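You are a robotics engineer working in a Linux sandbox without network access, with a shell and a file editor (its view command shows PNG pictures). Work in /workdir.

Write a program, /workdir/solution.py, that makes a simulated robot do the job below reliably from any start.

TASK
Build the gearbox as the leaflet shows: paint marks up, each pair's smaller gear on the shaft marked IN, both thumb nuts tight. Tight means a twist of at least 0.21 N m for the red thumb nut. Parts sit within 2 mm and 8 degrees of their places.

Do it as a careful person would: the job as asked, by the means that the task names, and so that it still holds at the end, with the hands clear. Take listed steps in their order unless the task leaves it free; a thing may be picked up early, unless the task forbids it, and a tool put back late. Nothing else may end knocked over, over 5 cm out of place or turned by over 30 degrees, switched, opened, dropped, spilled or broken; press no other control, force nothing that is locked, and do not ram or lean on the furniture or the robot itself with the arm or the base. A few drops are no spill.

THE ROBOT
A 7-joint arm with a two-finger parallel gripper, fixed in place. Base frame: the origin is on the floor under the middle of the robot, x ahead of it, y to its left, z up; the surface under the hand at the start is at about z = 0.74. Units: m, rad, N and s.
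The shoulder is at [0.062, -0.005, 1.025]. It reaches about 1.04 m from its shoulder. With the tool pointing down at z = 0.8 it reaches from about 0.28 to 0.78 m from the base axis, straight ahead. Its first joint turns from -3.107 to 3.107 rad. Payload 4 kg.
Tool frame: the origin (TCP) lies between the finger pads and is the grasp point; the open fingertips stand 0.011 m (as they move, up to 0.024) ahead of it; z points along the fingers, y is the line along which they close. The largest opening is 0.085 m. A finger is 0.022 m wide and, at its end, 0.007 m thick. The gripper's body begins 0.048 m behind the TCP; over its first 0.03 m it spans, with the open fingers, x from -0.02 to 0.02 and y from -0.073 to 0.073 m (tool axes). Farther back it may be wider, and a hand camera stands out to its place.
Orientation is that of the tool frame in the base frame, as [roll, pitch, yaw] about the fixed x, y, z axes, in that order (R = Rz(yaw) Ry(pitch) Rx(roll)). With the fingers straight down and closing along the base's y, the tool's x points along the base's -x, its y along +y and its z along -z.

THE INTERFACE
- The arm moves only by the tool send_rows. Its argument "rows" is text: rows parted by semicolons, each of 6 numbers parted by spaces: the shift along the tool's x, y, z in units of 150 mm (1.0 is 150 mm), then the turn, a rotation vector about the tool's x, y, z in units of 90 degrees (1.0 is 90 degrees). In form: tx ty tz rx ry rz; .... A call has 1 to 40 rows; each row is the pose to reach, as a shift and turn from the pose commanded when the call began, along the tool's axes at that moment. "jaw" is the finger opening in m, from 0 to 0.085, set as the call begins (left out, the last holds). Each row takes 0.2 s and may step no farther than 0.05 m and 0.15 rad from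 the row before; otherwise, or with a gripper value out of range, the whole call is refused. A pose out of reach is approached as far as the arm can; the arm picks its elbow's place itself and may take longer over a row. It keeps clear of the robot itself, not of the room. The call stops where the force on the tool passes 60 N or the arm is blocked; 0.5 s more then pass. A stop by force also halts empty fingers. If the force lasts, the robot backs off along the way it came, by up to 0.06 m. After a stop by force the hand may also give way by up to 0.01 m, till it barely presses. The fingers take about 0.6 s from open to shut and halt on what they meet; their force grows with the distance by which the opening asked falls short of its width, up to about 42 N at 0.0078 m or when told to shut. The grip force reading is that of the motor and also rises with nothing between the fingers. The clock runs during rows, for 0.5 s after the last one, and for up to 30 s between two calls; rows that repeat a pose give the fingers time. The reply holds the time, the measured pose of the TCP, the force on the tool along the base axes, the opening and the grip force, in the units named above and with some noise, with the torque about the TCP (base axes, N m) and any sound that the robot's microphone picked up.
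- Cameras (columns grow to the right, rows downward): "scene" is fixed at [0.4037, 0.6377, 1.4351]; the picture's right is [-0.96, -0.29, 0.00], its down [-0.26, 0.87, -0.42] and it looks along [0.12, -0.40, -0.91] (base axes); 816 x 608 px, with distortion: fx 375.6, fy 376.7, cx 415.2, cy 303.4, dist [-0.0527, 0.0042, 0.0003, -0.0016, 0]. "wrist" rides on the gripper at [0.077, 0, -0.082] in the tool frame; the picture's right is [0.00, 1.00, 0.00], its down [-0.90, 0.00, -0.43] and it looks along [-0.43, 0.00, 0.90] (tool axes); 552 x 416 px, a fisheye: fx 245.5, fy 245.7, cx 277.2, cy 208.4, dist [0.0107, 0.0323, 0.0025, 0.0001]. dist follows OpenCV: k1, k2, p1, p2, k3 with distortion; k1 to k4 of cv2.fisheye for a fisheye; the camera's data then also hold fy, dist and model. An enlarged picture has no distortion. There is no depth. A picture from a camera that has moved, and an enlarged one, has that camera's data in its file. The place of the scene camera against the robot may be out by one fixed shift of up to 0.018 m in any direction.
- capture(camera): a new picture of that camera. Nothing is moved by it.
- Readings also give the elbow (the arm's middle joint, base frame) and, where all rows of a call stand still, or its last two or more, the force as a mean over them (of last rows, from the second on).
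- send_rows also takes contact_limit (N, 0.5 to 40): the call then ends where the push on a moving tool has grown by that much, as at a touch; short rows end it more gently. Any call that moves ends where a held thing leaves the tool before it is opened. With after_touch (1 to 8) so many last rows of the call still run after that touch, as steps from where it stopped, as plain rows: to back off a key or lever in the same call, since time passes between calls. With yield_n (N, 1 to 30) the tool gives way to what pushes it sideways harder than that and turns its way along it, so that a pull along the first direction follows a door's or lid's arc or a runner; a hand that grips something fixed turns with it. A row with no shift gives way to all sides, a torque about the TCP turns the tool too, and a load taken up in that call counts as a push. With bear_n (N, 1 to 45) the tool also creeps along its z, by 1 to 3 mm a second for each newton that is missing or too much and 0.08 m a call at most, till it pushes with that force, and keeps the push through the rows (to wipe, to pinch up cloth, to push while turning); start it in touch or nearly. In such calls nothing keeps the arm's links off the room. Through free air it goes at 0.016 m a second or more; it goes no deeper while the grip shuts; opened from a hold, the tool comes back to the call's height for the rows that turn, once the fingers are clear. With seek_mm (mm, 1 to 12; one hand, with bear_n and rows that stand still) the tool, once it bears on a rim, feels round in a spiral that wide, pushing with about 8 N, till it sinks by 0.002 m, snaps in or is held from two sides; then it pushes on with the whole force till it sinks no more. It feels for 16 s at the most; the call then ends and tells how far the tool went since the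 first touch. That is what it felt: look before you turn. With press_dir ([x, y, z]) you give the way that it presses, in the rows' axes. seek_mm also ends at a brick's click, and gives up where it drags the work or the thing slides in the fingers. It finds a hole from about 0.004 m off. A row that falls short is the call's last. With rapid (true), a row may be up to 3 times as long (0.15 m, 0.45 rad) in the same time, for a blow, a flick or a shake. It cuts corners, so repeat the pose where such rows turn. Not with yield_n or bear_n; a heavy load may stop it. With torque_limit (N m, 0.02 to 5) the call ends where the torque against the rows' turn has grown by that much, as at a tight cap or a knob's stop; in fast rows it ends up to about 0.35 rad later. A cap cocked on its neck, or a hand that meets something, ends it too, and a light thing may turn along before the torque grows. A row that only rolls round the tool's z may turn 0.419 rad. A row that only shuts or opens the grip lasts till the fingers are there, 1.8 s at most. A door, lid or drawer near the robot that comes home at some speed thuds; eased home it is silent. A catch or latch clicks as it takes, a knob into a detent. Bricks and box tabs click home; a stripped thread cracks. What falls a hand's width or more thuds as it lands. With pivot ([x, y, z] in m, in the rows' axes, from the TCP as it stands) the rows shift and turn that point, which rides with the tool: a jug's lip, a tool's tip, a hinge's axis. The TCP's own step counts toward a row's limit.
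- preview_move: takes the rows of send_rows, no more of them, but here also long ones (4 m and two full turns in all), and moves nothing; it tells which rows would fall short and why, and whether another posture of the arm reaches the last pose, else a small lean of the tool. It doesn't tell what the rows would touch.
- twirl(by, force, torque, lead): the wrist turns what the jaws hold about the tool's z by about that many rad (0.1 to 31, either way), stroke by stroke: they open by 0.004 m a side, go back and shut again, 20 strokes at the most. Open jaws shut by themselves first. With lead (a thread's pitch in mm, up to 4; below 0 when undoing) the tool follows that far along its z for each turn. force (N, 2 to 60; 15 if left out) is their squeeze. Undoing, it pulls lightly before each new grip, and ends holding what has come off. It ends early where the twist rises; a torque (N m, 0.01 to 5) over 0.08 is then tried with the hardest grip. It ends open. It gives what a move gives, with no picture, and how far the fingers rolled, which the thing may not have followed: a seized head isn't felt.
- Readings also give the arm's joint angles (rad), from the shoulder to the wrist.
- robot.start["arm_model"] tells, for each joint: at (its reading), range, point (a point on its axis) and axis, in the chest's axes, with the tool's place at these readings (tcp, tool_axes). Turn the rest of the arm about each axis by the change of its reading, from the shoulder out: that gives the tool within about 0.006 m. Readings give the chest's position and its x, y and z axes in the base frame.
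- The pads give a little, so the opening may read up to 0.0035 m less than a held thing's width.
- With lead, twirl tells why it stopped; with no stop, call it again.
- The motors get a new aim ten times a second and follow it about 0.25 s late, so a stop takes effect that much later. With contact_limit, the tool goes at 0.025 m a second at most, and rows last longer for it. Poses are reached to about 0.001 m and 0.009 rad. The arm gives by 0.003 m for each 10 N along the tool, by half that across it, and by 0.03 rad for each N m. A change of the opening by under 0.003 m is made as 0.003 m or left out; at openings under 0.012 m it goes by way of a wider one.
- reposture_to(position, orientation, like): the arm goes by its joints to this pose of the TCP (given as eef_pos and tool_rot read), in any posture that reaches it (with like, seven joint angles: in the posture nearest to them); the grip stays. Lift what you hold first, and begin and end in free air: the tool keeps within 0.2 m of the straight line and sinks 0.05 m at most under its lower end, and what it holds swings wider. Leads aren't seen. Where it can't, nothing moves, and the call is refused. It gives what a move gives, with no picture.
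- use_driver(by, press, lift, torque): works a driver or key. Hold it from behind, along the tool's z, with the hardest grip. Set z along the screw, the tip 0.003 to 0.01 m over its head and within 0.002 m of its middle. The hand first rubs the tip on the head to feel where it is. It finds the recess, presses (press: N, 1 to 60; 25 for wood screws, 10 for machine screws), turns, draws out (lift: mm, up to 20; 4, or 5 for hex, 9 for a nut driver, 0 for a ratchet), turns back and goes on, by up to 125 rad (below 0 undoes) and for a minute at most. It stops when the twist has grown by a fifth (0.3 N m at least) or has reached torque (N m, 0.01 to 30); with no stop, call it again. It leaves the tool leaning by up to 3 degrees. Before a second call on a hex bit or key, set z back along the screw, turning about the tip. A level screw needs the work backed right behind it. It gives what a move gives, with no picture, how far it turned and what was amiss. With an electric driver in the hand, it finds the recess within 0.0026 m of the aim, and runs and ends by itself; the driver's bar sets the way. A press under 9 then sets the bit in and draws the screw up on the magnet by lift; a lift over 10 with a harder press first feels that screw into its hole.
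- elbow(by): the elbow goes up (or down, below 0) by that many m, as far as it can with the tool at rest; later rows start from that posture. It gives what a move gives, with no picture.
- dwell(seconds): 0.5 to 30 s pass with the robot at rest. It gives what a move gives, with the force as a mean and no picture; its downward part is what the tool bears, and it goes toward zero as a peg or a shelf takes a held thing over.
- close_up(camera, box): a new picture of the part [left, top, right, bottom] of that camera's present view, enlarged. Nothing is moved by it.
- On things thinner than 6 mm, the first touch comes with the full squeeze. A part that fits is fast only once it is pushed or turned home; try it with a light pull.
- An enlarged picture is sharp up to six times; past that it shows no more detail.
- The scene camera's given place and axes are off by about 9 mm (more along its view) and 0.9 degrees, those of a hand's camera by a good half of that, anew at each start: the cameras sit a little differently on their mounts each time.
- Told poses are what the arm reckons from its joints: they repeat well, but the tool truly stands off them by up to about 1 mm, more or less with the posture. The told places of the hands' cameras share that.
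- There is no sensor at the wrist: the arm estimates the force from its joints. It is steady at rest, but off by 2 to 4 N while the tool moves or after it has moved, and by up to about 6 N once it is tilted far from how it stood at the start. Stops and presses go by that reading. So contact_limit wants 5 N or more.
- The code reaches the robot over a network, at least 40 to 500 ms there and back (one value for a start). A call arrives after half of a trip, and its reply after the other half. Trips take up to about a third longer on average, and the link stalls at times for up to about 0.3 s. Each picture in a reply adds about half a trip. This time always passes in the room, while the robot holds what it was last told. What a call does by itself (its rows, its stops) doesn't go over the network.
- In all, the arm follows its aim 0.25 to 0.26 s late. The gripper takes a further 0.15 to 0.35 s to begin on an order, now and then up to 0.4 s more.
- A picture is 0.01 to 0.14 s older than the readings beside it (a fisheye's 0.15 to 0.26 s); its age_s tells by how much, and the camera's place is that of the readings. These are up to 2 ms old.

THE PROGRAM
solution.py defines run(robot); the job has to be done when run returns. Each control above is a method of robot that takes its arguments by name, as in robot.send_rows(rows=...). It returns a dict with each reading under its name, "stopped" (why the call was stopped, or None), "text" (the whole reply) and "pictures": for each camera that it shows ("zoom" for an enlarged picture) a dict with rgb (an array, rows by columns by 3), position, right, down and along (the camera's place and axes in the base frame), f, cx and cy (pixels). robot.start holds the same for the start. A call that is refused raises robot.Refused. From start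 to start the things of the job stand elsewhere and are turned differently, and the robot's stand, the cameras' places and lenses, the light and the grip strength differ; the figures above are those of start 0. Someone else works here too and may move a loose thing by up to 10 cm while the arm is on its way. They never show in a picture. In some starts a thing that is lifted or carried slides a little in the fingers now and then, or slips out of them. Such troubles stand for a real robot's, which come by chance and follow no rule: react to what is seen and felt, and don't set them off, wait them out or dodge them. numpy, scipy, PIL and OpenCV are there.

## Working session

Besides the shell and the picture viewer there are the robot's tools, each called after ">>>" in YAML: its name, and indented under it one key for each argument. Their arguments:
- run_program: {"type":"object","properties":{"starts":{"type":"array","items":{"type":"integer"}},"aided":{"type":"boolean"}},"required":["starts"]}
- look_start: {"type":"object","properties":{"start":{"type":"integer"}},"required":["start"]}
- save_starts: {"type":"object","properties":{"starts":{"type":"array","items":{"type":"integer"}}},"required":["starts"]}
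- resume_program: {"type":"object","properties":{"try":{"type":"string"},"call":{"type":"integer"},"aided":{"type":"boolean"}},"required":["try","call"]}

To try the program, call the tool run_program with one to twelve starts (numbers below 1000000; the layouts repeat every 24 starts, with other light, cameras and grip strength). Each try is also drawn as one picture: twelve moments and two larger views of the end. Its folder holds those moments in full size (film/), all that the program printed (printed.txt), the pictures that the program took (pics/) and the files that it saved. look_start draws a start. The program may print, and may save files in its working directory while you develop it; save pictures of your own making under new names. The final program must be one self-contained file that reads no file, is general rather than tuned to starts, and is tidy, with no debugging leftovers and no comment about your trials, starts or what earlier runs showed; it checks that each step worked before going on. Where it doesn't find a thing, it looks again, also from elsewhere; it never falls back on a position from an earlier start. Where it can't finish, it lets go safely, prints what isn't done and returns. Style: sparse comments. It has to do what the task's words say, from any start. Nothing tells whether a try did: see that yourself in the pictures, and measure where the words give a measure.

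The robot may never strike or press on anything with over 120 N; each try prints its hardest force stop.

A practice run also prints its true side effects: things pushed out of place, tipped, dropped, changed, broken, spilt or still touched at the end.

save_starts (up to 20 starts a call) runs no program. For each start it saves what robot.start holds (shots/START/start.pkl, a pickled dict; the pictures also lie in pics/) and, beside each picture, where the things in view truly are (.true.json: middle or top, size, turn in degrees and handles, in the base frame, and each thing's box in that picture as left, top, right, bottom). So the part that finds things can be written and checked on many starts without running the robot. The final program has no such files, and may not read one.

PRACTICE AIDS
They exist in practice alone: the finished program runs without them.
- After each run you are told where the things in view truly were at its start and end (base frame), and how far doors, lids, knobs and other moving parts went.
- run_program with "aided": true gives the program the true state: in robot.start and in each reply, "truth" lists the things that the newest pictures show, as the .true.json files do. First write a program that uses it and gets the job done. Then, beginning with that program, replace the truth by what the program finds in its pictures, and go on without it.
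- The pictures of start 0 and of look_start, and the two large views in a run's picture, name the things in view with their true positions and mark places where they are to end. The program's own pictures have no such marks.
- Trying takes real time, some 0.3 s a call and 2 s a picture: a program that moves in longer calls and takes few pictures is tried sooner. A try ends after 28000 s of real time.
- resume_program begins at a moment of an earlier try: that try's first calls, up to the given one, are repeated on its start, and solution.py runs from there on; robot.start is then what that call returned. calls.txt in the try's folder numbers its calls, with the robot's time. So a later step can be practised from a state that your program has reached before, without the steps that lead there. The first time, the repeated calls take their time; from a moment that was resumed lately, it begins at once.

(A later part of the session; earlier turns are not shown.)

```bash
cd /workdir && cat src/a_core.py src/b_gearbox.py
```

```text
"""Builds the gearbox: bushes, five gear pairs, spacers, bearing plate, bearings, thumb nuts."""
import math
from contextlib import suppress
from dataclasses import dataclass, field
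from itertools import combinations, product

import cv2
import numpy as np
from scipy.ndimage import maximum_filter, uniform_filter1d
from scipy.optimize import least_squares
from scipy.spatial.transform import Rotation

MM = 0.001
X, Y, Z = np.eye(3)
TABLE = 0.74
SAFE = 0.925
SHOULDER = np.array([0.06, 0.0, 1.025])
WRIST_TO_TCP = 0.31
NEAREST_WRIST, ARM_SPAN = 0.29, 0.715
PALM = np.array([[x, 0, z] for x, z in ((-20, -48), (20, -48), (-38, -78), (38, -78))]) * MM
CAMERA_AT = np.array([0.077, 0.0, -0.0821])
CAMERA_AXES = np.array([[0, -0.9028, -0.43], [1, 0, 0], [0, -0.43, 0.9028]])


class Trouble(Exception):
    """A step that could not be done."""


# ---------------------------------------------------------------- geometry

def turn(vector):
    return Rotation.from_rotvec(vector).as_matrix()


def turn_of(matrix):
    return Rotation.from_matrix(matrix).as_rotvec()


def wrap(angle):
    return (angle + math.pi) % math.tau - math.pi


def toward(angle):
    return np.stack([np.cos(angle), np.sin(angle), np.zeros_like(angle)], -1)


def at_height(point, z):
    return np.array([point[0], point[1], z])


def apart(a, b):
    return math.hypot(a[0] - b[0], a[1] - b[1])


def azimuth(point):
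    return math.atan2(point[1] - SHOULDER[1], point[0] - SHOULDER[0])


def pointing_down(heading):
    """Tool axes with the fingers down and the camera's side toward the heading."""
    return turn(heading * Z) @ np.diag([1.0, -1.0, -1.0])


def tip_length(opening):
    """How far the fingertips stand ahead of the TCP."""
    return np.interp(opening, [0.02, 0.04, 0.06, 0.085], [0.0242, 0.0225, 0.0187, 0.011])


def distance_to_hand(points, opening):
    """From the nearest of these points in the tool's frame; all but the fingertips are given some room."""
    jaw, tip = opening / 2 / MM, tip_length(opening) / MM
    blocks = np.array([[-11, 11, jaw, jaw + 7, -5, tip], [-17, 17, 0, jaw + 18, -25, -5], [-24, 24, 0, jaw + 40, -48, -25],
                       [-26, 26, 0, 78, -78, -48], [-48, 48, 0, 56, -310, -78], [0, 110, 0, 36, -130, -56]]) * MM
    points = np.c_[points[:, 0], np.abs(points[:, 1]), points[:, 2]][:, None]
    return np.linalg.norm(points - np.clip(points, blocks[:, ::2], blocks[:, 1::2]), axis=2).min()


def stretch(point, axes):
    return np.linalg.norm(point - WRIST_TO_TCP * axes[:, 2] - SHOULDER)


@dataclass(eq=False)
class Pose:
    p: np.ndarray
    R: np.ndarray

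    def __call__(self, local):
        return self.p + np.asarray(local) @ self.R.T

    def __matmul__(self, other):
        return Pose(self(other.p), self.R @ other.R)

    def local(self, point):
        return (point - self.p) @ self.R

    def inverse(self):
        return Pose(-self.p @ self.R, self.R.T)

    def nudged(self, change):
        return Pose(self(change[:3]), self.R @ turn(change[3:6]))

    def moved(self, shift):
        return Pose(self.p + shift, self.R)

    def at(self, z):
        return Pose(at_height(self.p, z), self.R)

    @property
    def yaw(self):
        return math.atan2(self.R[1, 0], self.R[0, 0])

    @property
    def tilt(self):
        return math.acos(min(1.0, abs(self.R[2, 2])))


def level(point, yaw=0.0):
    return Pose(np.array(point, float), turn(yaw * Z))


def plane_grid(pose, half_x, half_y, step):
    x, y = np.meshgrid(np.arange(-round(half_x / step), round(half_x / step) + 1) * step,
                       np.arange(-round(half_y / step), round(half_y / step) + 1) * step)
    return pose(np.stack([x, y, 0 * x], -1))


# ---------------------------------------------------------------- pictures

def fisheye_pixels(lens, q):
    r = np.hypot(q[..., 0], q[..., 1])
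    angle = np.arctan2(r, q[..., 2])
    scale = angle * np.polyval([*lens['dist'][::-1], 1], angle * angle) / np.maximum(r, 1e-12)
    return np.stack([lens['cx'] + lens['f'] * scale * q[..., 0], lens['cy'] + lens['fy'] * scale * q[..., 1]], -1)


class View:
    """A picture of the hand camera, with the error of its mount taken out."""

    def __init__(self, picture, mount):
        self.lens = picture
        self.image = np.asarray(picture['rgb'], np.float32)
        axes = np.array([picture['right'], picture['down'], picture['along']]).T
        self.told = Pose(np.array(picture['position'], float), turn(turn_of(axes)))
        self.tool = self.told @ Pose(CAMERA_AT, turn(turn_of(CAMERA_AXES))).inverse()
        self.eye = self.told.nudged(mount)

    def pixels(self, points):
        q = self.eye.local(points)
        if self.lens.get('model') == 'fisheye':
            return fisheye_pixels(self.lens, q)
        return q[..., :2] / np.maximum(q[..., 2:], MM) * self.lens['f'] + [self.lens['cx'], self.lens['cy']]

    def colours(self, points):
        uv = self.pixels(points).astype(np.float32)
        return cv2.remap(self.image, uv[..., 0], uv[..., 1], cv2.INTER_LINEAR, borderMode=cv2.BORDER_REPLICATE)

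    def shows(self, points, border=4):
        uv = self.pixels(points)
        return ((uv > border) & (uv < np.array(self.image.shape[1::-1]) - 1 - border)).all(-1)


def tones(colours):
    """Colours on a scale on which an edge counts about the same in light and in shade."""
    return np.sqrt(colours + 10)


def circle(radius, z=0.0, x=0.0, count=48):
    """Outline points as rows of place, normal and tangent."""
    normal = toward(np.arange(count) * math.tau / count)
    return np.stack([[x, 0, z] + radius * normal, normal, np.cross(Z, normal)], 1)


def segment(a, b, normal, count):
    along = np.subtract(b, a) / math.dist(a, b)
    return np.stack([np.linspace(a, b, count), np.tile(normal, (count, 1)), np.tile(along, (count, 1))], 1)


def rectangle(half_x, half_y, corner, counts, centre=(0, 0, 0)):
    sides = []
    for s in (-1, 1):
        sides.append(segment(centre + s * half_y * Y - (half_x - corner) * X,
                             centre + s * half_y * Y + (half_x - corner) * X, s * Y, counts[0]))
        sides.append(segment(centre + s * half_x * X - (half_y - corner) * Y,
                             centre + s * half_x * X + (half_y - corner) * Y, s * X, counts[1]))
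    return np.concatenate(sides)


def flanks(x, radius, low, high, eye, count):
    """The two side lines of an upright rod as seen from the eye."""
    bearing = math.atan2(eye[1], eye[0] - x)
    spread = math.acos(min(1.0, radius / math.hypot(eye[0] - x, eye[1])))
    return np.concatenate([segment(x * X + radius * n + low * Z, x * X + radius * n + high * Z, n, count)
                           for n in toward(np.array([bearing - spread, bearing + spread]))])


class Edges:
    """The picture's edges that lie within reach of an outline."""

    def __init__(self, view, pose, outline, reach):
        steps = np.linspace(-reach, reach, 21)
        place, normal, tangent = outline.transpose(1, 0, 2)
        across = tones(view.colours(pose(place[:, None] + normal[:, None] * steps[:, None])))
        across = cv2.GaussianBlur(across, (5, 1), 0.8)
        slope = np.linalg.norm(across[:, 2:] - across[:, :-2], axis=2)
        peak = np.clip(slope.argmax(1), 1, slope.shape[1] - 2)
        a, b, c = (slope[np.arange(len(peak)), peak + k] for k in (-1, 0, 1))
        shift = np.clip(0.5 * (a - c) / np.minimum(a - 2 * b + c, -1e-6), -1, 1)
        edge = pose(place + normal * ((peak + 1 + shift) * reach / 10 - reach)[:, None])
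        good = (b >= a) & (b >= c) & (b > 0.15) & view.shows(edge)
        along = view.pixels(edge + 0.1 * MM * tangent @ pose.R.T) - view.pixels(edge)
        along /= np.maximum(np.linalg.norm(along, axis=1, keepdims=True), 1e-9)
        self.view, self.size = view, len(outline)
        self.place, self.uv = place[good], view.pixels(edge)[good]
        self.normal = along[good, ::-1] * [1, -1]

    def misfit(self, pose):
        return ((self.view.pixels(pose(self.place)) - self.uv) * self.normal).sum(1)

    def share(self, pose, tolerance=1.0):
        return np.count_nonzero(np.abs(self.misfit(pose)) < tolerance) / self.size


def contrast(view, places, normals, tangents, gap):
    """How plainly edges run along outlines; the arrays have the shape (outlines, points, 3)."""
    across, along = (np.linalg.norm(tones(view.colours(places + gap * way)) - tones(view.colours(places - gap * way)),
                                    axis=-1) for way in (normals, tangents))
    return ((across ** 2 - along ** 2) / (across ** 2 + along ** 2 + 0.5) * view.shows(places)).mean(-1)


def clearest(views, poses, outline, gap, doubts=0.0):
    """The pose, out of those given, in which the outline lies best on edges, and its contrast."""
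    axes = np.array([pose.R.T for pose in poses])
    places = np.array([pose.p for pose in poses])[:, None] + outline[:, 0] @ axes
    scores = np.mean([contrast(view, places, outline[:, 1] @ axes, outline[:, 2] @ axes, gap) for view in views], 0)
    best = (scores - doubts).argmax()
    return poses[best], scores[best]


def shifted(pose, half, step):
    return [Pose(place, pose.R) for place in plane_grid(pose, half, half, step).reshape(-1, 3)]


def edge_map(view, ground):
    """Between 0 and 1 for each point of a grid of half millimetres: how plain an edge lies there."""
    image = cv2.GaussianBlur(tones(view.colours(ground)), (0, 0), 1.2)
    return np.tanh(np.hypot(cv2.Sobel(image, -1, 1, 0), cv2.Sobel(image, -1, 0, 1)).max(2) / 4) ** 2


def slid(view, point, z):
    """The point moved along its line of sight to the height z."""
    return view.eye.p + (point - view.eye.p) * (z - view.eye.p[2]) / (point[2] - view.eye.p[2])


def solve(misfit, count):
    return least_squares(misfit, np.zeros(count), loss='cauchy', f_scale=0.7, x_scale=MM, max_nfev=15).x


def fit(views, pose, outline, reaches, slack):
    """Fits an outline to pictures. Slack is the give of the pose along and about its own axes."""
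    slack = np.array(slack, float)
    free = np.eye(6)[slack > 0]
    for reach in reaches:
        found = [Edges(view, pose, outline(view, pose) if callable(outline) else outline, reach) for view in views]

        def misfit(change):
            moved = pose.nudged(change @ free)
            return np.concatenate([e.misfit(moved) for e in found] + [change / slack[slack > 0]])

        pose = pose.nudged(solve(misfit, len(free)) @ free)
    return pose, found


def share_of(found, pose, tolerance=1.0):
    return np.mean([edges.share(pose, tolerance) for edges in found])


# ---------------------------------------------------------------- the arm

def reachable(pose):
    """The pose, leant outward as far as the arm needs to reach it."""
    hinge = np.cross(toward(azimuth(pose.p)), Z)
    for angle in np.arange(0, 1.2, 0.01):
        axes = turn(angle * hinge) @ pose.R
        if stretch(pose.p, axes) <= ARM_SPAN:
            break
    return Pose(pose.p, axes)


def swing_and_lean(pose):
    """How far the hand is turned from facing outward, and the turn that leans it."""
    hinge = np.cross(-Z, pose.R[:, 2])
    lean = hinge * pose.tilt / max(np.linalg.norm(hinge), 1e-9)
    return wrap(Pose(pose.p, turn(-lean) @ pose.R).yaw - azimuth(pose.p)), lean


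def straight(start, goal, step):
    spin = turn_of(start.R.T @ goal.R)
    count = max(1, math.ceil(max(math.dist(goal.p, start.p) / step, np.linalg.norm(spin) / 0.141)))
    return [Pose(start.p + (goal.p - start.p) * t, start.R @ turn(spin * t)) for t in np.arange(1, count + 1) / count]


def sweep(start, goal, by=(), step=0.035):
    """Poses on the way by these points; the hand turns as its last joint allows and leans where reach needs it."""
    swing, lean = zip(swing_and_lean(start), swing_and_lean(goal))
    corners = np.array([start.p, *by, goal.p])
    gone = np.r_[0, np.cumsum(np.linalg.norm(np.diff(corners, axis=0), axis=1))]
    for count in range(max(1, math.ceil(gone[-1] / step)), 400):
        poses = [start]
        for t in np.arange(1, count) / count:
            p = np.array([np.interp(t * gone[-1], gone, values) for values in corners.T])
            heading = azimuth(p) + swing[0] + (swing[1] - swing[0]) * t
            poses.append(reachable(Pose(p, turn(lean[0] + (lean[1] - lean[0]) * t) @ pointing_down(heading))))
        poses.append(goal)
        if all(np.linalg.norm(a.R - b.R) < 0.14 * math.sqrt(2) for a, b in zip(poses, poses[1:])):
            break
    return poses[1:]


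def vantage(point, height, aside, back):
    """The tool's pose with the camera over the point, but so far to the left and toward the robot."""
    out = toward(azimuth(point))
    axes = pointing_down(azimuth(point)) @ turn((0.2 + math.atan2(back, height)) * Y)
    place = at_height(point, TABLE + height) - axes @ CAMERA_AT + aside * np.cross(Z, out) - back * out
    while stretch(place, axes) > ARM_SPAN:
        place = place - 0.01 * out
        axes = axes @ turn(0.03 * Y)
    return Pose(place, axes)


class Arm:
    def __init__(self, robot):
        self.robot = robot
        self.lens = robot.start['pictures']['wrist']
        self.mount = np.zeros(6)
        self.read(robot.start)
        self.aim = self.pose

    def read(self, reply):
        self.reply = reply
        self.pose = Pose(np.array(reply['eef_pos'], float), Rotation.from_euler('xyz', reply['tool_rot']).as_matrix())
        self.opening = reply['opening']
        self.force = np.array(reply['contact_force'], float)
        return reply

    def special(self, name, **options):
        reply = self.read(getattr(self.robot, name)(**options))
        self.aim = self.pose
        return reply

    def send(self, poses, **options):
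        """Runs through the poses; tells whether it got to the end."""
        for first in range(0, len(poses), 40):
            batch = poses[first:first + 40]
            rows = [np.r_[self.aim.local(q.p) / 0.15, turn_of(self.aim.R.T @ q.R) / (math.pi / 2)] for q in batch]
            text = '; '.join(' '.join(f'{value:.5f}' for value in row) for row in rows)
            self.read(self.robot.send_rows(rows=text, **options))
            error = np.r_[batch[-1].local(self.pose.p), turn_of(batch[-1].R.T @ self.pose.R)]
            if self.reply['stopped'] or np.linalg.norm(error[:3]) > 6 * MM:
                self.aim = self.pose
                return False
            # The commanded pose is not told, so its estimate is drawn toward the measured one.
            self.aim = batch[-1].nudged(0.3 * error)
        return True

    def line(self, goal, step=0.03, **options):
        return self.send(straight(self.aim, goal, step), **options)

    def rise(self, height, **options):
        """Goes straight up to that height, leaning as far as reach needs it."""
        return self.aim.p[2] > height - MM or self.send(sweep(self.aim, reachable(self.aim.at(height))), **options)

    def unfold(self):
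        """Brings the arm into a posture with the elbow up and the wrist untwisted."""
        self.rise(1.06)
        bearing = azimuth(self.aim.p)
        place = at_height(SHOULDER + 0.47 * toward(bearing), 1.06)
        for higher in (0, 0.07):
            self.send(sweep(self.aim, Pose(place + higher * Z, pointing_down(bearing))))
            with suppress(self.robot.Refused):
                if higher:
                    self.special('elbow', by=0.3)
                self.special('reposture_to', position=list(place), orientation=[math.pi, 0, bearing],
                             like=[bearing, 0.37, 0, 1.4, 0, 1.35, 0])
                return

    def over(self, goal, height=SAFE, **options):
        """Goes to the goal by way of a height at which the hand is clear of everything."""
        twisted = abs(self.reply['joint angles'][2]) > 1.0
        for _ in range(2):
            if twisted:
                trace('UNFOLD', self.reply['joint angles'])
                self.unfold()
                height = max(height, SAFE)
            corners = [self.aim] + [reachable(pose.at(max(height, pose.p[2]))) for pose in (self.aim, goal)] + [goal]
            done = self.send([pose for a, b in zip(corners, corners[1:]) for pose in sweep(a, b)] + [goal], **options)
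            twisted = math.dist(self.pose.p, goal.p) > 0.02 and not self.reply['stopped']
            if not twisted:
                break
        return done

    def wait(self, rows=1, **options):
        return self.send([self.aim] * rows, **options)

    def holds(self, width):
        return -4 * MM < self.opening - width < 1.3 * MM

    def lower(self, tool):
        """Takes the open fingers down round a thing; tells whether nothing was in their way."""
        self.line(tool.moved(0.018 * Z))
        self.line(tool, 4 * MM, contact_limit=8)
        trace(' down', (self.pose.p - tool.p) / MM, self.reply['stopped'] and 'stop', self.force)
        return self.pose.p[2] < tool.p[2] + 2.2 * MM

    def roll(self, angle):
        count = max(1, math.ceil(abs(angle) / 0.14))
        return self.send([self.aim.nudged([0, 0, 0, 0, 0, angle * (k + 1) / count]) for k in range(count)])

    def zoom(self, points, margin=0.0):
        """An enlarged picture that holds the points and the margin round them."""
        eye = (self.pose @ Pose(CAMERA_AT, CAMERA_AXES)).nudged(self.mount)
        around = np.atleast_2d(points)[:, None] + margin * np.r_[eye.R.T[:2], -eye.R.T[:2]]
        uv = fisheye_pixels(self.lens, eye.local(around.reshape(-1, 3)))
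        size = np.array(self.lens['rgb'].shape[1::-1])
        half = np.clip(np.ptp(uv, axis=0).max() / 2, 46, 175)
        middle = np.clip((uv.min(0) + uv.max(0)) / 2, half, size - half)
        box = [int(value) for value in (*(middle - half), *(middle + half))]
        return View(self.robot.close_up(camera='wrist', box=box)['pictures']['zoom'], self.mount)

    def look_down(self, point, height, radius, aside=0.0, back=0.0, **options):
        """A picture of the table round the point, from about that height over it."""
        pose = vantage(point, height, aside, back)
        self.over(pose, max(SAFE, pose.p[2]), **options)
        return self.zoom(point, radius)

# ---------------------------------------------------------------- the end plate
# Its frame: origin in the middle of the dark base's top, x from IN to OUT, the numbered squares at -y.

BASE_TOP = 12 * MM
SHAFT_X, SHAFT_TOP = 19.8 * MM, 120 * MM
PILLAR_X, PILLAR_TOP, STUD_TOP = 82 * MM, 94 * MM, 119 * MM
FLOOR, PLATE_TOP, BEARING_TOP = 11.5 * MM, 105.5 * MM, 110.5 * MM
SQUARES = np.array([[x, -51, 0] for x in (-40, -20, 0, 20, 40)]) * MM
BASE_OUTLINE = np.concatenate([rectangle(109.4 * MM, 59.4 * MM, 6 * MM, (24, 14))]
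                              + [rectangle(8 * MM, 6 * MM, 1.5 * MM, (5, 4), square) for square in SQUARES])
BOX_CORNERS = np.array([[x, y, z] for x in (-1, 1) for y, z in ((-60, 0), (60, 0), (0, 120))]) * [0.1, MM, MM]


def rod_top(x):
    return SHAFT_TOP if abs(x) < 0.05 else STUD_TOP


def rod_outline(view, box, x):
    """The top and sides of the shaft or stud at x."""
    eye = box.local(view.eye.p)
    if abs(x) < 0.05:
        return np.concatenate([circle(4.5 * MM, SHAFT_TOP, x, 36), flanks(x, 6 * MM, 0.095, 0.116, eye, 10)])
    return np.concatenate([circle(3 * MM, STUD_TOP, x, 24), flanks(x, 4 * MM, 0.107, 0.117, eye, 8)])


def end_plate_outline(view, box):
    return np.concatenate([BASE_OUTLINE] + [rod_outline(view, box, x) for x in (-PILLAR_X, -SHAFT_X, SHAFT_X, PILLAR_X)])


def find_squares(view, centre, half):
    """The end plate's pose from its row of red, yellow, green and blue squares, and how clear they are."""
    grid = plane_grid(level(at_height(centre, TABLE + BASE_TOP)), half, half, MM)
    r, g, b = cv2.blur(view.colours(grid), (5, 5)).transpose(2, 0, 1)
    brightest = np.maximum(np.maximum(r, g), b) + 25
    strengths = [r - np.maximum(g, b), np.minimum(r, g) - b - np.abs(r - g), g - np.maximum(r, b), b - np.maximum(r, g)]
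    maps = []
    for strength in strengths:
        mask = np.clip(strength / brightest / 0.2, 0, 1) * view.shows(grid).astype(np.float32)
        maps.append(cv2.blur(mask, (11, 11)) - cv2.blur(mask, (35, 35)))
    best = (0.0, None)
    for yaw in np.radians(np.arange(0, 360, 2)):
        total = 0
        for colour, square in zip(maps, SQUARES):
            shift = np.c_[np.eye(2), -toward(yaw)[:2] * square[0] / MM]
            total = total + cv2.warpAffine(colour, shift, colour.shape[::-1])
        cell = np.unravel_index(total.argmax(), total.shape)
        if total[cell] > best[0]:
            best = (total[cell], level(grid[cell] - turn(yaw * Z) @ SQUARES[2], yaw))
    return best[1], best[0] / 4


def fit_end_plate(view, guess):
    """The end plate's edges in this picture, or None."""
    box, _ = find_squares(view, guess(SQUARES[2]), 0.075)
    if box is None:
        return None
    shifts = plane_grid(level(0 * Z), 3 * MM, 3 * MM, 1.5 * MM).reshape(-1, 3)
    poses = [level(slid(view, box(SQUARES[2]) + shift, box.p[2] + rise) - turn(yaw * Z) @ SQUARES[2], yaw)
             for rise in np.arange(-30, 31, 2.5) * MM for shift in shifts
             for yaw in box.yaw + np.radians(np.arange(-4, 5))]
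    box, _ = clearest([view], poses, BASE_OUTLINE[::2], MM)
    slack = (0.01, 0.01, 0.01, 0.02, 0.02, 0.02)
    box, _ = fit([view], box, BASE_OUTLINE, (2.5 * MM, 2 * MM, 1.5 * MM), slack)
    box, found = fit([view], box, end_plate_outline, (1.5 * MM, 1.2 * MM, MM), slack)
    return found[0] if found[0].share(box) > 0.55 else None


def solve_mount(fits, guess):
    """The camera mount's error and the end plate's pose that agree with the edges of all pictures."""
    start = level(guess.p, guess.yaw)

    def misfit(x):
        box = start.nudged(x[6:])
        for edges in fits:
            edges.view.eye = edges.view.told.nudged(x[:6])
        priors = [x[:3] / 0.01, x[3:6] / 0.02, x[9:11] / 0.001, [(box.p[2] - TABLE - BASE_TOP) / 0.0002]]
        return np.concatenate([edges.misfit(box) for edges in fits] + priors)

    x = least_squares(misfit, np.zeros(12), x_scale=MM, loss='soft_l1').x
    x = least_squares(misfit, x, x_scale=MM, loss='cauchy').x
    return x[:6], start.nudged(x[6:]), np.median(np.abs(misfit(x)))
```

```bash
cd /workdir && cat src/c_rings.py src/c_strays.py
```

```text
# ---------------------------------------------------------------- ring-shaped parts
# A part's frame has its origin in the middle of its top face. Circles are edges as radius and height in mm, on the top
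# or on the underside; face is the band that shows the paint; a boss has a radius and a height, below 0 if underneath.

@dataclass(eq=False)
class Kind:
    name: str
    radius: float
    height: float
    circles: tuple
    face: tuple
    paint: str = ''
    teeth: int = 0
    under: tuple = ()
    boss: tuple = (0, 0)

    @property
    def hull(self):
        return np.concatenate([circle(self.radius, z, count=8)[:, 0] for z in (0, -self.height - 2 * MM)])

    def outline(self, count=48):
        return np.concatenate([circle(r * MM, z * MM, count=count) for r, z in self.circles])


def gear(name, paint, teeth):
    discs = [(radius, -3) for radius in (14.4, 0.9 * teeth - 3.3) if 11 < radius and (radius != 14.4 or teeth > 22)]
    return Kind(name, 0.9 * (teeth + 2) * MM, 12 * MM, ((7.3, 0), (10, -0.2), *discs), (8, 9.2), paint, teeth,
                under=((7.1, 0), (0.9 * teeth - 3.2, 0)), boss=(10 * MM, 3 * MM))


BUSH = Kind('bronze bush', 10 * MM, 9 * MM, ((6.2, -1), (9.95, -1)), (7, 9), 'yellow')
SPACER = Kind('black spacer', 9.5 * MM, 12 * MM, ((7.05, 0), (8.8, 0)), (7, 9.2))
BEARING = Kind('ball bearing', 14 * MM, 12 * MM, ((8.15, 0), (11.75, 0)), (9, 11))
NUT = Kind('thumb nut', 14 * MM, 14 * MM, ((5.25, 0), (12.35, 0)), (6.2, 11.2), 'red',
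           under=((5.25, 0), (7.6, -0.3), (12.35, -4)), boss=(8 * MM, -4 * MM))
WHITE = gear('white gear', 'white', 22)
PAIRS = [(gear(f'small {paint} gear', paint, teeth), gear(f'large {paint} gear', paint, 44 - teeth))
         for paint, teeth in (('red', 14), ('yellow', 16), ('green', 18), ('blue', 20))] + [(WHITE, WHITE)]
GEARS = list(dict.fromkeys(kind for pair in PAIRS for kind in pair))
HUES = {'red': 0, 'yellow': 48, 'green': 135, 'blue': 220}


def ring_centres(view, centre, half, radii=(5, 14.5)):
    """Places in the centre's plane round which the picture's edges run in circles, the clearest first."""
    grid = plane_grid(level(centre), half, half, MM / 2)
    image = cv2.GaussianBlur(tones(view.colours(grid)), (0, 0), 0.8)
    field = ((cv2.Sobel(image, -1, 1, 0) + 1j * cv2.Sobel(image, -1, 0, 1)) ** 2).sum(2)
    field = field / (np.abs(field) + 12) * view.shows(grid)
    y, x = np.mgrid[-30:31, -30:31] / 2
    r = np.hypot(x, y)
    kernel = ((r > radii[0]) & (r < radii[1])) * np.exp(-2j * np.arctan2(y, x)) / np.maximum(r, 1)
    kernel /= np.abs(kernel).sum()
    score = cv2.filter2D(field.real, -1, kernel.real) - cv2.filter2D(field.imag, -1, kernel.imag)
    peaks = (score == maximum_filter(score, 31)) & (score > 0.25)
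    return grid[peaks][np.argsort(-score[peaks])]


def band(view, pose, low, high, z=0.0, count=48):
    """The colours on circles between two radii given in mm."""
    around = toward(np.arange(count) * math.tau / count)
    return view.colours(pose((np.linspace(low, high, 3)[:, None, None] * around + z * Z) * MM))


def typical(colours):
    return np.median(colours.reshape(-1, 3), axis=0)


def paint_of(colour):
    hue, saturation, value = cv2.cvtColor(np.float32([[colour]]), cv2.COLOR_RGB2HSV)[0, 0]
    if saturation * value < 30 or saturation < 0.27:
        return 'white'
    return min(HUES, key=lambda paint: abs(wrap(math.radians(hue - HUES[paint]))))


def roughness(view, pose, kind):
    """How plainly teeth stand all round the gear's pitch circle."""
    pitch = 0.9 * kind.teeth
    ring = tones(band(view, pose, pitch - 1.2, pitch + 1.2, -5, 8 * kind.teeth)).mean(2)
    wave = (ring - ring.mean(1, keepdims=True)) * np.exp(1j * np.arange(ring.shape[1]) * math.tau / 8)
    per_tooth = np.abs(uniform_filter1d(wave, 16, mode='wrap')).max(0)
    return np.percentile(per_tooth, 35) / np.median(ring)


def looks_like(view, pose, kind):
    """Whether the colours round this pose are those of the kind."""
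    face = np.median(band(view, pose, *kind.face), axis=0)
    colour = typical(face)
    if kind is BUSH:
        r, g, b = face.T
        return np.mean((r > b + 5) & (r < 1.6 * g) & (r > 0.9 * g) | (r > 225)) > 0.7 and colour[0] > 60
    if np.mean(np.abs(tones(face) - tones(colour)).max(1) < 2.5) < 0.75:
        return False
    if kind.teeth:
        return paint_of(colour) == kind.paint and roughness(view, pose, kind) > 0.018
    if kind is NUT:
        r, g, b = np.r_[band(view, pose, 5.8, 6.4), band(view, pose, 10.8, 11.6)].T
        return np.mean(r > 1.3 * np.maximum(g, b)) > 0.9
    around = typical(band(view, pose, 1.2 * kind.radius / MM + 2, 1.2 * kind.radius / MM + 5))
    if np.ptp(colour) > 25 or colour.max() > around.max():
        return False
    beside = np.median(band(view, pose, 11, 12.5), axis=0)
    return kind is BEARING or np.mean(np.abs(tones(beside) - tones(around)).max(1) < 2) > 0.45


def identify(view, centre):
    """The kind of part that stands at this place, its pose and how plain its edges are; or None."""
    if not view.shows(centre + circle(30 * MM, -5 * MM)[:, 0]).all():
        return None
    found = []
    for kind in GEARS + [NUT, BUSH, SPACER, BEARING]:
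        top = level(slid(view, centre, centre[2] + kind.height - 12 * MM))
        if kind.teeth and paint_of(typical(band(view, top, *kind.face))) != kind.paint:
            continue
        pose, score = clearest([view], shifted(top, 2 * MM, MM / 2), kind.outline(24), 0.6 * MM)
        if score > 0.4 and looks_like(view, pose, kind):
            rank = 1 + roughness(view, pose, kind) if kind.teeth else 2 * score if kind is NUT else score
            found.append((rank, (kind, pose, score)))
    return max(found, key=lambda item: item[0])[1] if found else None


def fit_loose(views, kind, top):
    """The pose of a loose part from pictures of which the first showed its top at that place."""
    poses = [pose for rise in np.arange(-6, 12, 0.5) * MM
             for pose in shifted(level(slid(views[0], top, TABLE + kind.height + rise)), MM / 2, MM / 2)]
    pose, _ = clearest(views, poses, kind.outline(32), 0.5 * MM)
    pose, found = fit(views, pose, kind.outline(), (0.7 * MM, 0.5 * MM), (0.01, 0.01, 0.01, 0.01, 0.01, 0))
    return pose, min(edges.share(pose, 2.0) for edges in found)


def fit_held(view, kind, guess):
    """The pose of a part between the fingers, where it may have slid or tipped."""
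    pose, outline = guess, kind.outline(32)
    for step, count, tips in ((0.8 * MM, 10, 3), (0.4 * MM, 3, 1)):
        shifts = np.arange(-count, count + 1) * step
        poses = [pose.nudged([x, 0, z, 0, 0.1 * tip, 0]) for x in shifts for z in shifts[::2] for tip in range(-tips, tips + 1)]
        doubts = [20 * math.dist(p.p, guess.p) + 0.3 * math.dist(p.R[:, 2], guess.R[:, 2]) for p in poses]
        pose, _ = clearest([view], poses, outline, 0.8 * step, np.array(doubts))
    pose, found = fit([view], pose, kind.outline(), (0.8 * MM, 0.5 * MM), (0.01, 0.01, 0.01, 0.01, 0.1, 0))
    # One picture tells distance and a slight tip poorly, so these count only as far as the part has plainly moved.
    sight = (pose.p - view.eye.p) / math.dist(pose.p, view.eye.p)
    along = (pose.p - guess.p) @ sight
    trust = np.interp(math.dist(pose.p - along * sight, guess.p), [1.5 * MM, 3.5 * MM], [0.25, 0.8])
    tipped = math.dist(pose.R[:, 2], guess.R[:, 2]) > 0.1
    return Pose(pose.p - (1 - trust) * along * sight, pose.R if tipped else guess.R), share_of(found, pose, 2.0)


def ring_grasp(kind, top, heading, lean):
    """The tool's pose with the fingers beside the part and their lowest corner just over its foot."""
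    axes = pointing_down(heading) @ turn(lean * Y)
    corner = top + ((3 if kind is NUT else 1.8) * MM - kind.height) * Z - np.interp(lean, [0, 0.5, 1.1], [11, 3, -3]) * MM * toward(heading)
    return Pose(corner - axes @ [-0.011, 0, tip_length(2 * kind.radius)], axes)


def clutter(view, kind, top):
    """A grid round the part, and how plainly something else stands at each of its points."""
    ground = plane_grid(level(top - 2 * MM * Z), 0.055, 0.055, MM / 2)
    return ground, edge_map(view, ground) * (np.linalg.norm(ground - top, axis=2) > kind.radius + 3 * MM)


def fingertips_on(point, axes):
    """The tool's pose with the lowest place of the shut fingertips on the point."""
    lowest = -np.clip(axes[2, :2] / 0.15, -1, 1) * [0.011, 0.007]
    return Pose(point - axes @ [*lowest, tip_length(0)], axes)


# ---------------------------------------------------------------- the bearing plate
# Its frame: origin in the middle of its top face, x along it.

PLATE_HALF = np.array([98, 22]) * MM
PLATE_THICK = 12 * MM
SEAT_RADIUS, STUD_HOLE = 14.1 * MM, 4.5 * MM
PLATE_HOLES = np.concatenate([circle(SEAT_RADIUS, x=s * SHAFT_X, count=40) for s in (-1, 1)]
                             + [circle(STUD_HOLE, x=s * PILLAR_X, count=20) for s in (-1, 1)])
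PLATE_HULL = np.array([[x, y, -14] for x in np.linspace(-98, 98, 7) for y in (-22, 22)]) * MM
PLATE_OUTLINE = np.concatenate([PLATE_HOLES, rectangle(*PLATE_HALF, 4 * MM, (30, 8))])


def find_plate(view, centre, half):
    """The bearing plate's rough pose from its two seats, and how plain it is."""
    seats = ring_centres(view, centre, half, (12.9, 15.3))[:30]
    pairs = [(a, b) for a, b in combinations(seats, 2) if abs(apart(a, b) - 2 * SHAFT_X) < 4 * MM]
    poses = [pose for a, b in pairs for more in (-0.03, -0.015, 0, 0.015, 0.03)
             for pose in shifted(level((a + b) / 2, math.atan2(*(b - a)[1::-1]) + more), MM, MM)]
    return clearest([view], poses, PLATE_OUTLINE, MM) if poses else (None, 0.0)


def plate_grasp(plate, along, lean, roll):
    """The tool's pose with the fingers beside the plate and their lowest corner just over its underside."""
    axes = plate.R @ turn(roll * X) @ pointing_down(0) @ turn(lean * Y)
    corner = plate([along - 0.011 * math.cos(lean), 0, 2 * MM - PLATE_THICK + 0.01 * abs(roll)])
    return Pose(corner - axes @ [-0.011, 0, tip_length(2 * PLATE_HALF[1])], axes)


# ---------------------------------------------------------------- parts that have fallen, in any pose
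# Such a pose is a row of the part's middle and of the unit vector out of its top face.

def arc(radius, z, first, last):
    return circle(radius, z, count=32)[np.r_[first:last + 1]]


def running(outline, ways):
    """The outline's points with edges that run these ways."""
    return np.stack([outline[:, 0], outline[:, 1], np.broadcast_to(ways, outline[:, 0].shape)], 1)


def silhouette(kind, side, facing):
    """The outline round the part's middle as seen from +x and +z, and its points' weights for each cosine of the view.

    Side 1 has the top face toward +z, side -1 the underside."""
    half, facing = kind.height / 2, np.reshape(facing, (-1, 1))
    radius, step = 0.9 * kind.teeth * MM or kind.radius, side * kind.boss[1]
    near, far = half - max(step, 0), -half - min(step, 0)
    face = [circle(r * MM, half + z * MM, count=24) for r, z in (kind.under if side < 0 and kind.under else kind.circles)]
    ends = [segment([0, s * kind.radius, 0.7 * far], [0, s * kind.radius, 0.7 * near], s * Y, 4) for s in (-1, 1)]
    rim = [arc(radius, near, 9, 23), arc(radius, far, -7, 7)]
    groups = [(face, 0.1 + facing ** 2)]
    if kind.under:
        groups += [([running(arc(radius, (near + far) / 2, -6, 6), Z)] + ends, 0.6 - 0.55 * facing ** 2),
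                   (rim + [arc(kind.boss[0], math.copysign(half, step), -5, 5)], (1 - facing) ** 3)]
    if kind.teeth:
        teeth = circle(radius - MM, near - MM, count=37)
        groups.append(([running(teeth, teeth[:, 1])], 0.4 * facing ** 2))
    else:
        groups.append((rim + ends, 1.1 - facing ** 2))
    groups = [(np.concatenate(lines), weight) for lines, weight in groups]
    weights = np.hstack([np.tile(weight / len(points), len(points)) for points, weight in groups])
    return np.concatenate([points for points, _ in groups]), weights / weights.sum(1, keepdims=True)


def edge_field(image, blur):
    """The way of the edges at each pixel, as a vector of twice their angle that is long where they are plain."""
    image = cv2.GaussianBlur(tones(image), (0, 0), blur)
    field = ((cv2.Sobel(image, -1, 1, 0) + 1j * cv2.Sobel(image, -1, 0, 1)) ** 2).sum(2)
    field /= np.abs(field) + 10 / blur
    return np.dstack([field.real, field.imag])


def doubled(along):
    """What edge_field holds on a plain edge that runs along these vectors."""
    way = -(along[..., 0] + 1j * along[..., 1]) ** 2
    way /= np.abs(way) + 1e-12
    return np.stack([way.real, way.imag], -1)


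def unit(vectors):
    return vectors / np.maximum(np.linalg.norm(vectors, axis=-1, keepdims=True), 1e-9)


def agreement(view, field, kind, poses):
    """For each pose, how well the part's outline lies on the picture's edges."""
    sight = unit(view.eye.p - poses[:, :3])
    sides = np.where((sight * poses[:, 3:]).sum(1) > 0, 1, -1)
    z = poses[:, 3:] * sides[:, None]
    y = unit(np.cross(z, sight))
    axes, scores = np.stack([np.cross(y, z), y, z], 1), np.zeros(len(poses))
    for side in set(sides):
        these = sides == side
        outline, weights = silhouette(kind, side, (sight * z).sum(1)[these])
        places = poses[these, None, :3] + outline[:, 0] @ axes[these]
        uv = view.pixels(places)
        ways = doubled(view.pixels(places + 0.1 * MM * outline[:, 2] @ axes[these]) - uv)
        hits = (cv2.remap(field, uv.astype(np.float32), None, cv2.INTER_LINEAR) * ways).sum(2)
        scores[these] = (hits * weights).sum(1)
    return scores


def proposals(view, kind, centre):
    """Poses that fit this one picture, each at a number of heights."""
    step, reach = (kind.radius + 8 * MM) / 32, 30
    grid = plane_grid(level(centre), kind.radius + 0.03, kind.radius + 0.03, step)
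    field = edge_field(view.colours(grid), 1.0)
    near = np.linalg.norm(grid - centre, axis=2) < 0.022
    to_sight = turn(np.cross(Z, unit(view.eye.p - centre)))
    found = []
    for tilt in np.linspace(0, math.pi / 2, 10):
        count = max(1, round(36 * math.sin(tilt)))
        outlines = {side: silhouette(kind, side, math.cos(tilt)) for side in ((1, -1) if kind.under else (1,))}
        for spin, (side, (outline, weights)) in product(np.arange(count) * math.tau / count, outlines.items()):
            axes = turn(spin * Z) @ turn(-tilt * Y)
            column, row = np.round((outline[:, 0] @ axes.T)[:, :2] / step).astype(int).T + reach
            kernel = np.zeros((2 * reach + 1, 2 * reach + 1, 2))
            np.add.at(kernel, (row, column), doubled(outline[:, 2] @ axes.T) * weights.T)
            score = sum(cv2.filter2D(field[..., k], -1, kernel[..., k]) for k in (0, 1))[near]
            found.append((score.max(), grid[near][score.argmax()], side * to_sight @ axes[:, 2]))
    return [[*slid(view, place, z), *normal] for _, place, normal in sorted(found, key=lambda item: -item[0])[:150]
            for z in TABLE + np.arange(4, 48, 2) * MM]


def polish(views, fields, kind, poses, spread):
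    """The best of the poses, bettered by ever smaller random changes, and its score."""
    random = np.random.default_rng(0)
    for shrink in 0.75 ** np.arange(6):
        scores = np.mean([agreement(view, field, kind, poses) for view, field in zip(views, fields)], 0)
        best = np.argsort(-scores)[:10]
        winner = scores[best[0]], poses[best[0]]
        changes = random.normal(size=(200, 6)) * np.repeat([spread * shrink, 2 * spread * shrink / kind.radius], 3)
        poses = np.r_[poses[best], poses[np.resize(best, 200)] + changes]
        poses[:, 3:] = unit(poses[:, 3:])
    return winner


def fit_fallen(views, kind, centre):
    """The score and pose of such a part near the centre, however it lies."""
    coarse, fine = ([edge_field(view.image, blur * view.lens['f'] / math.dist(view.eye.p, centre)) for view in views]
                    for blur in (0.6 * MM, 0.35 * MM))
    poses = np.concatenate([proposals(view, kind, centre) for view in views])
    found = []
    for low, high in ((-1, -0.5), (-0.5, 0.5), (0.5, 1)):
        these = poses[(poses[:, 5] >= low) & (poses[:, 5] <= high) & (np.hypot(*(poses[:, :2] - centre[:2]).T) < 0.018)]
        if len(these):
            _, pose = polish(views, coarse, kind, these, kind.radius / 12)
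            flipped = np.r_[pose[:3] - kind.boss[1] * pose[3:], -pose[3:]]
            found += [polish(views, fine, kind, np.array([start]), kind.radius / 15) for start in (pose, flipped)]
    # The plain side has fewer edges, and these fit the side with the boss as well.
    return max(found, key=lambda item: item[0] + 0.04 * item[1][5] * np.sign(kind.boss[1]), default=(0.0, None))


def newcomers(view, before, centre, kind, vacated):
    """Where the picture has edges that an earlier one from the same place has not, as density and place, the densest first."""
    ground = plane_grid(level(at_height(centre, TABLE + 0.018)), 0.16, 0.16, MM / 2)
    old = cv2.dilate(edge_map(before, ground), np.ones((5, 5)))
    for place, radius in vacated:
        old[np.linalg.norm(ground - slid(before, place, ground[0, 0, 2]), axis=2) < radius + 6 * MM] = 0
    fresh = np.clip(edge_map(view, ground) - old, 0, 1) * view.shows(ground) * before.shows(ground)
    density = cv2.GaussianBlur(fresh, (0, 0), 1.3 * kind.radius / MM)
    peaks = (density == maximum_filter(density, 61)) & (density > 0.06)
    trace(' fresh', np.sort(density[peaks])[::-1] if peaks.any() else density.max())
    return sorted(zip(density[peaks], ground[peaks]), key=lambda peak: -peak[0])


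def part_pose(kind, pose):
    """The part's own frame from the row of its middle and its way up."""
    up = pose[3:]
    y = unit(np.cross(up, X if abs(up[0]) < 0.9 else Y))
    return Pose(pose[:3] + kind.height / 2 * up, np.c_[np.cross(y, up), y, up])
```

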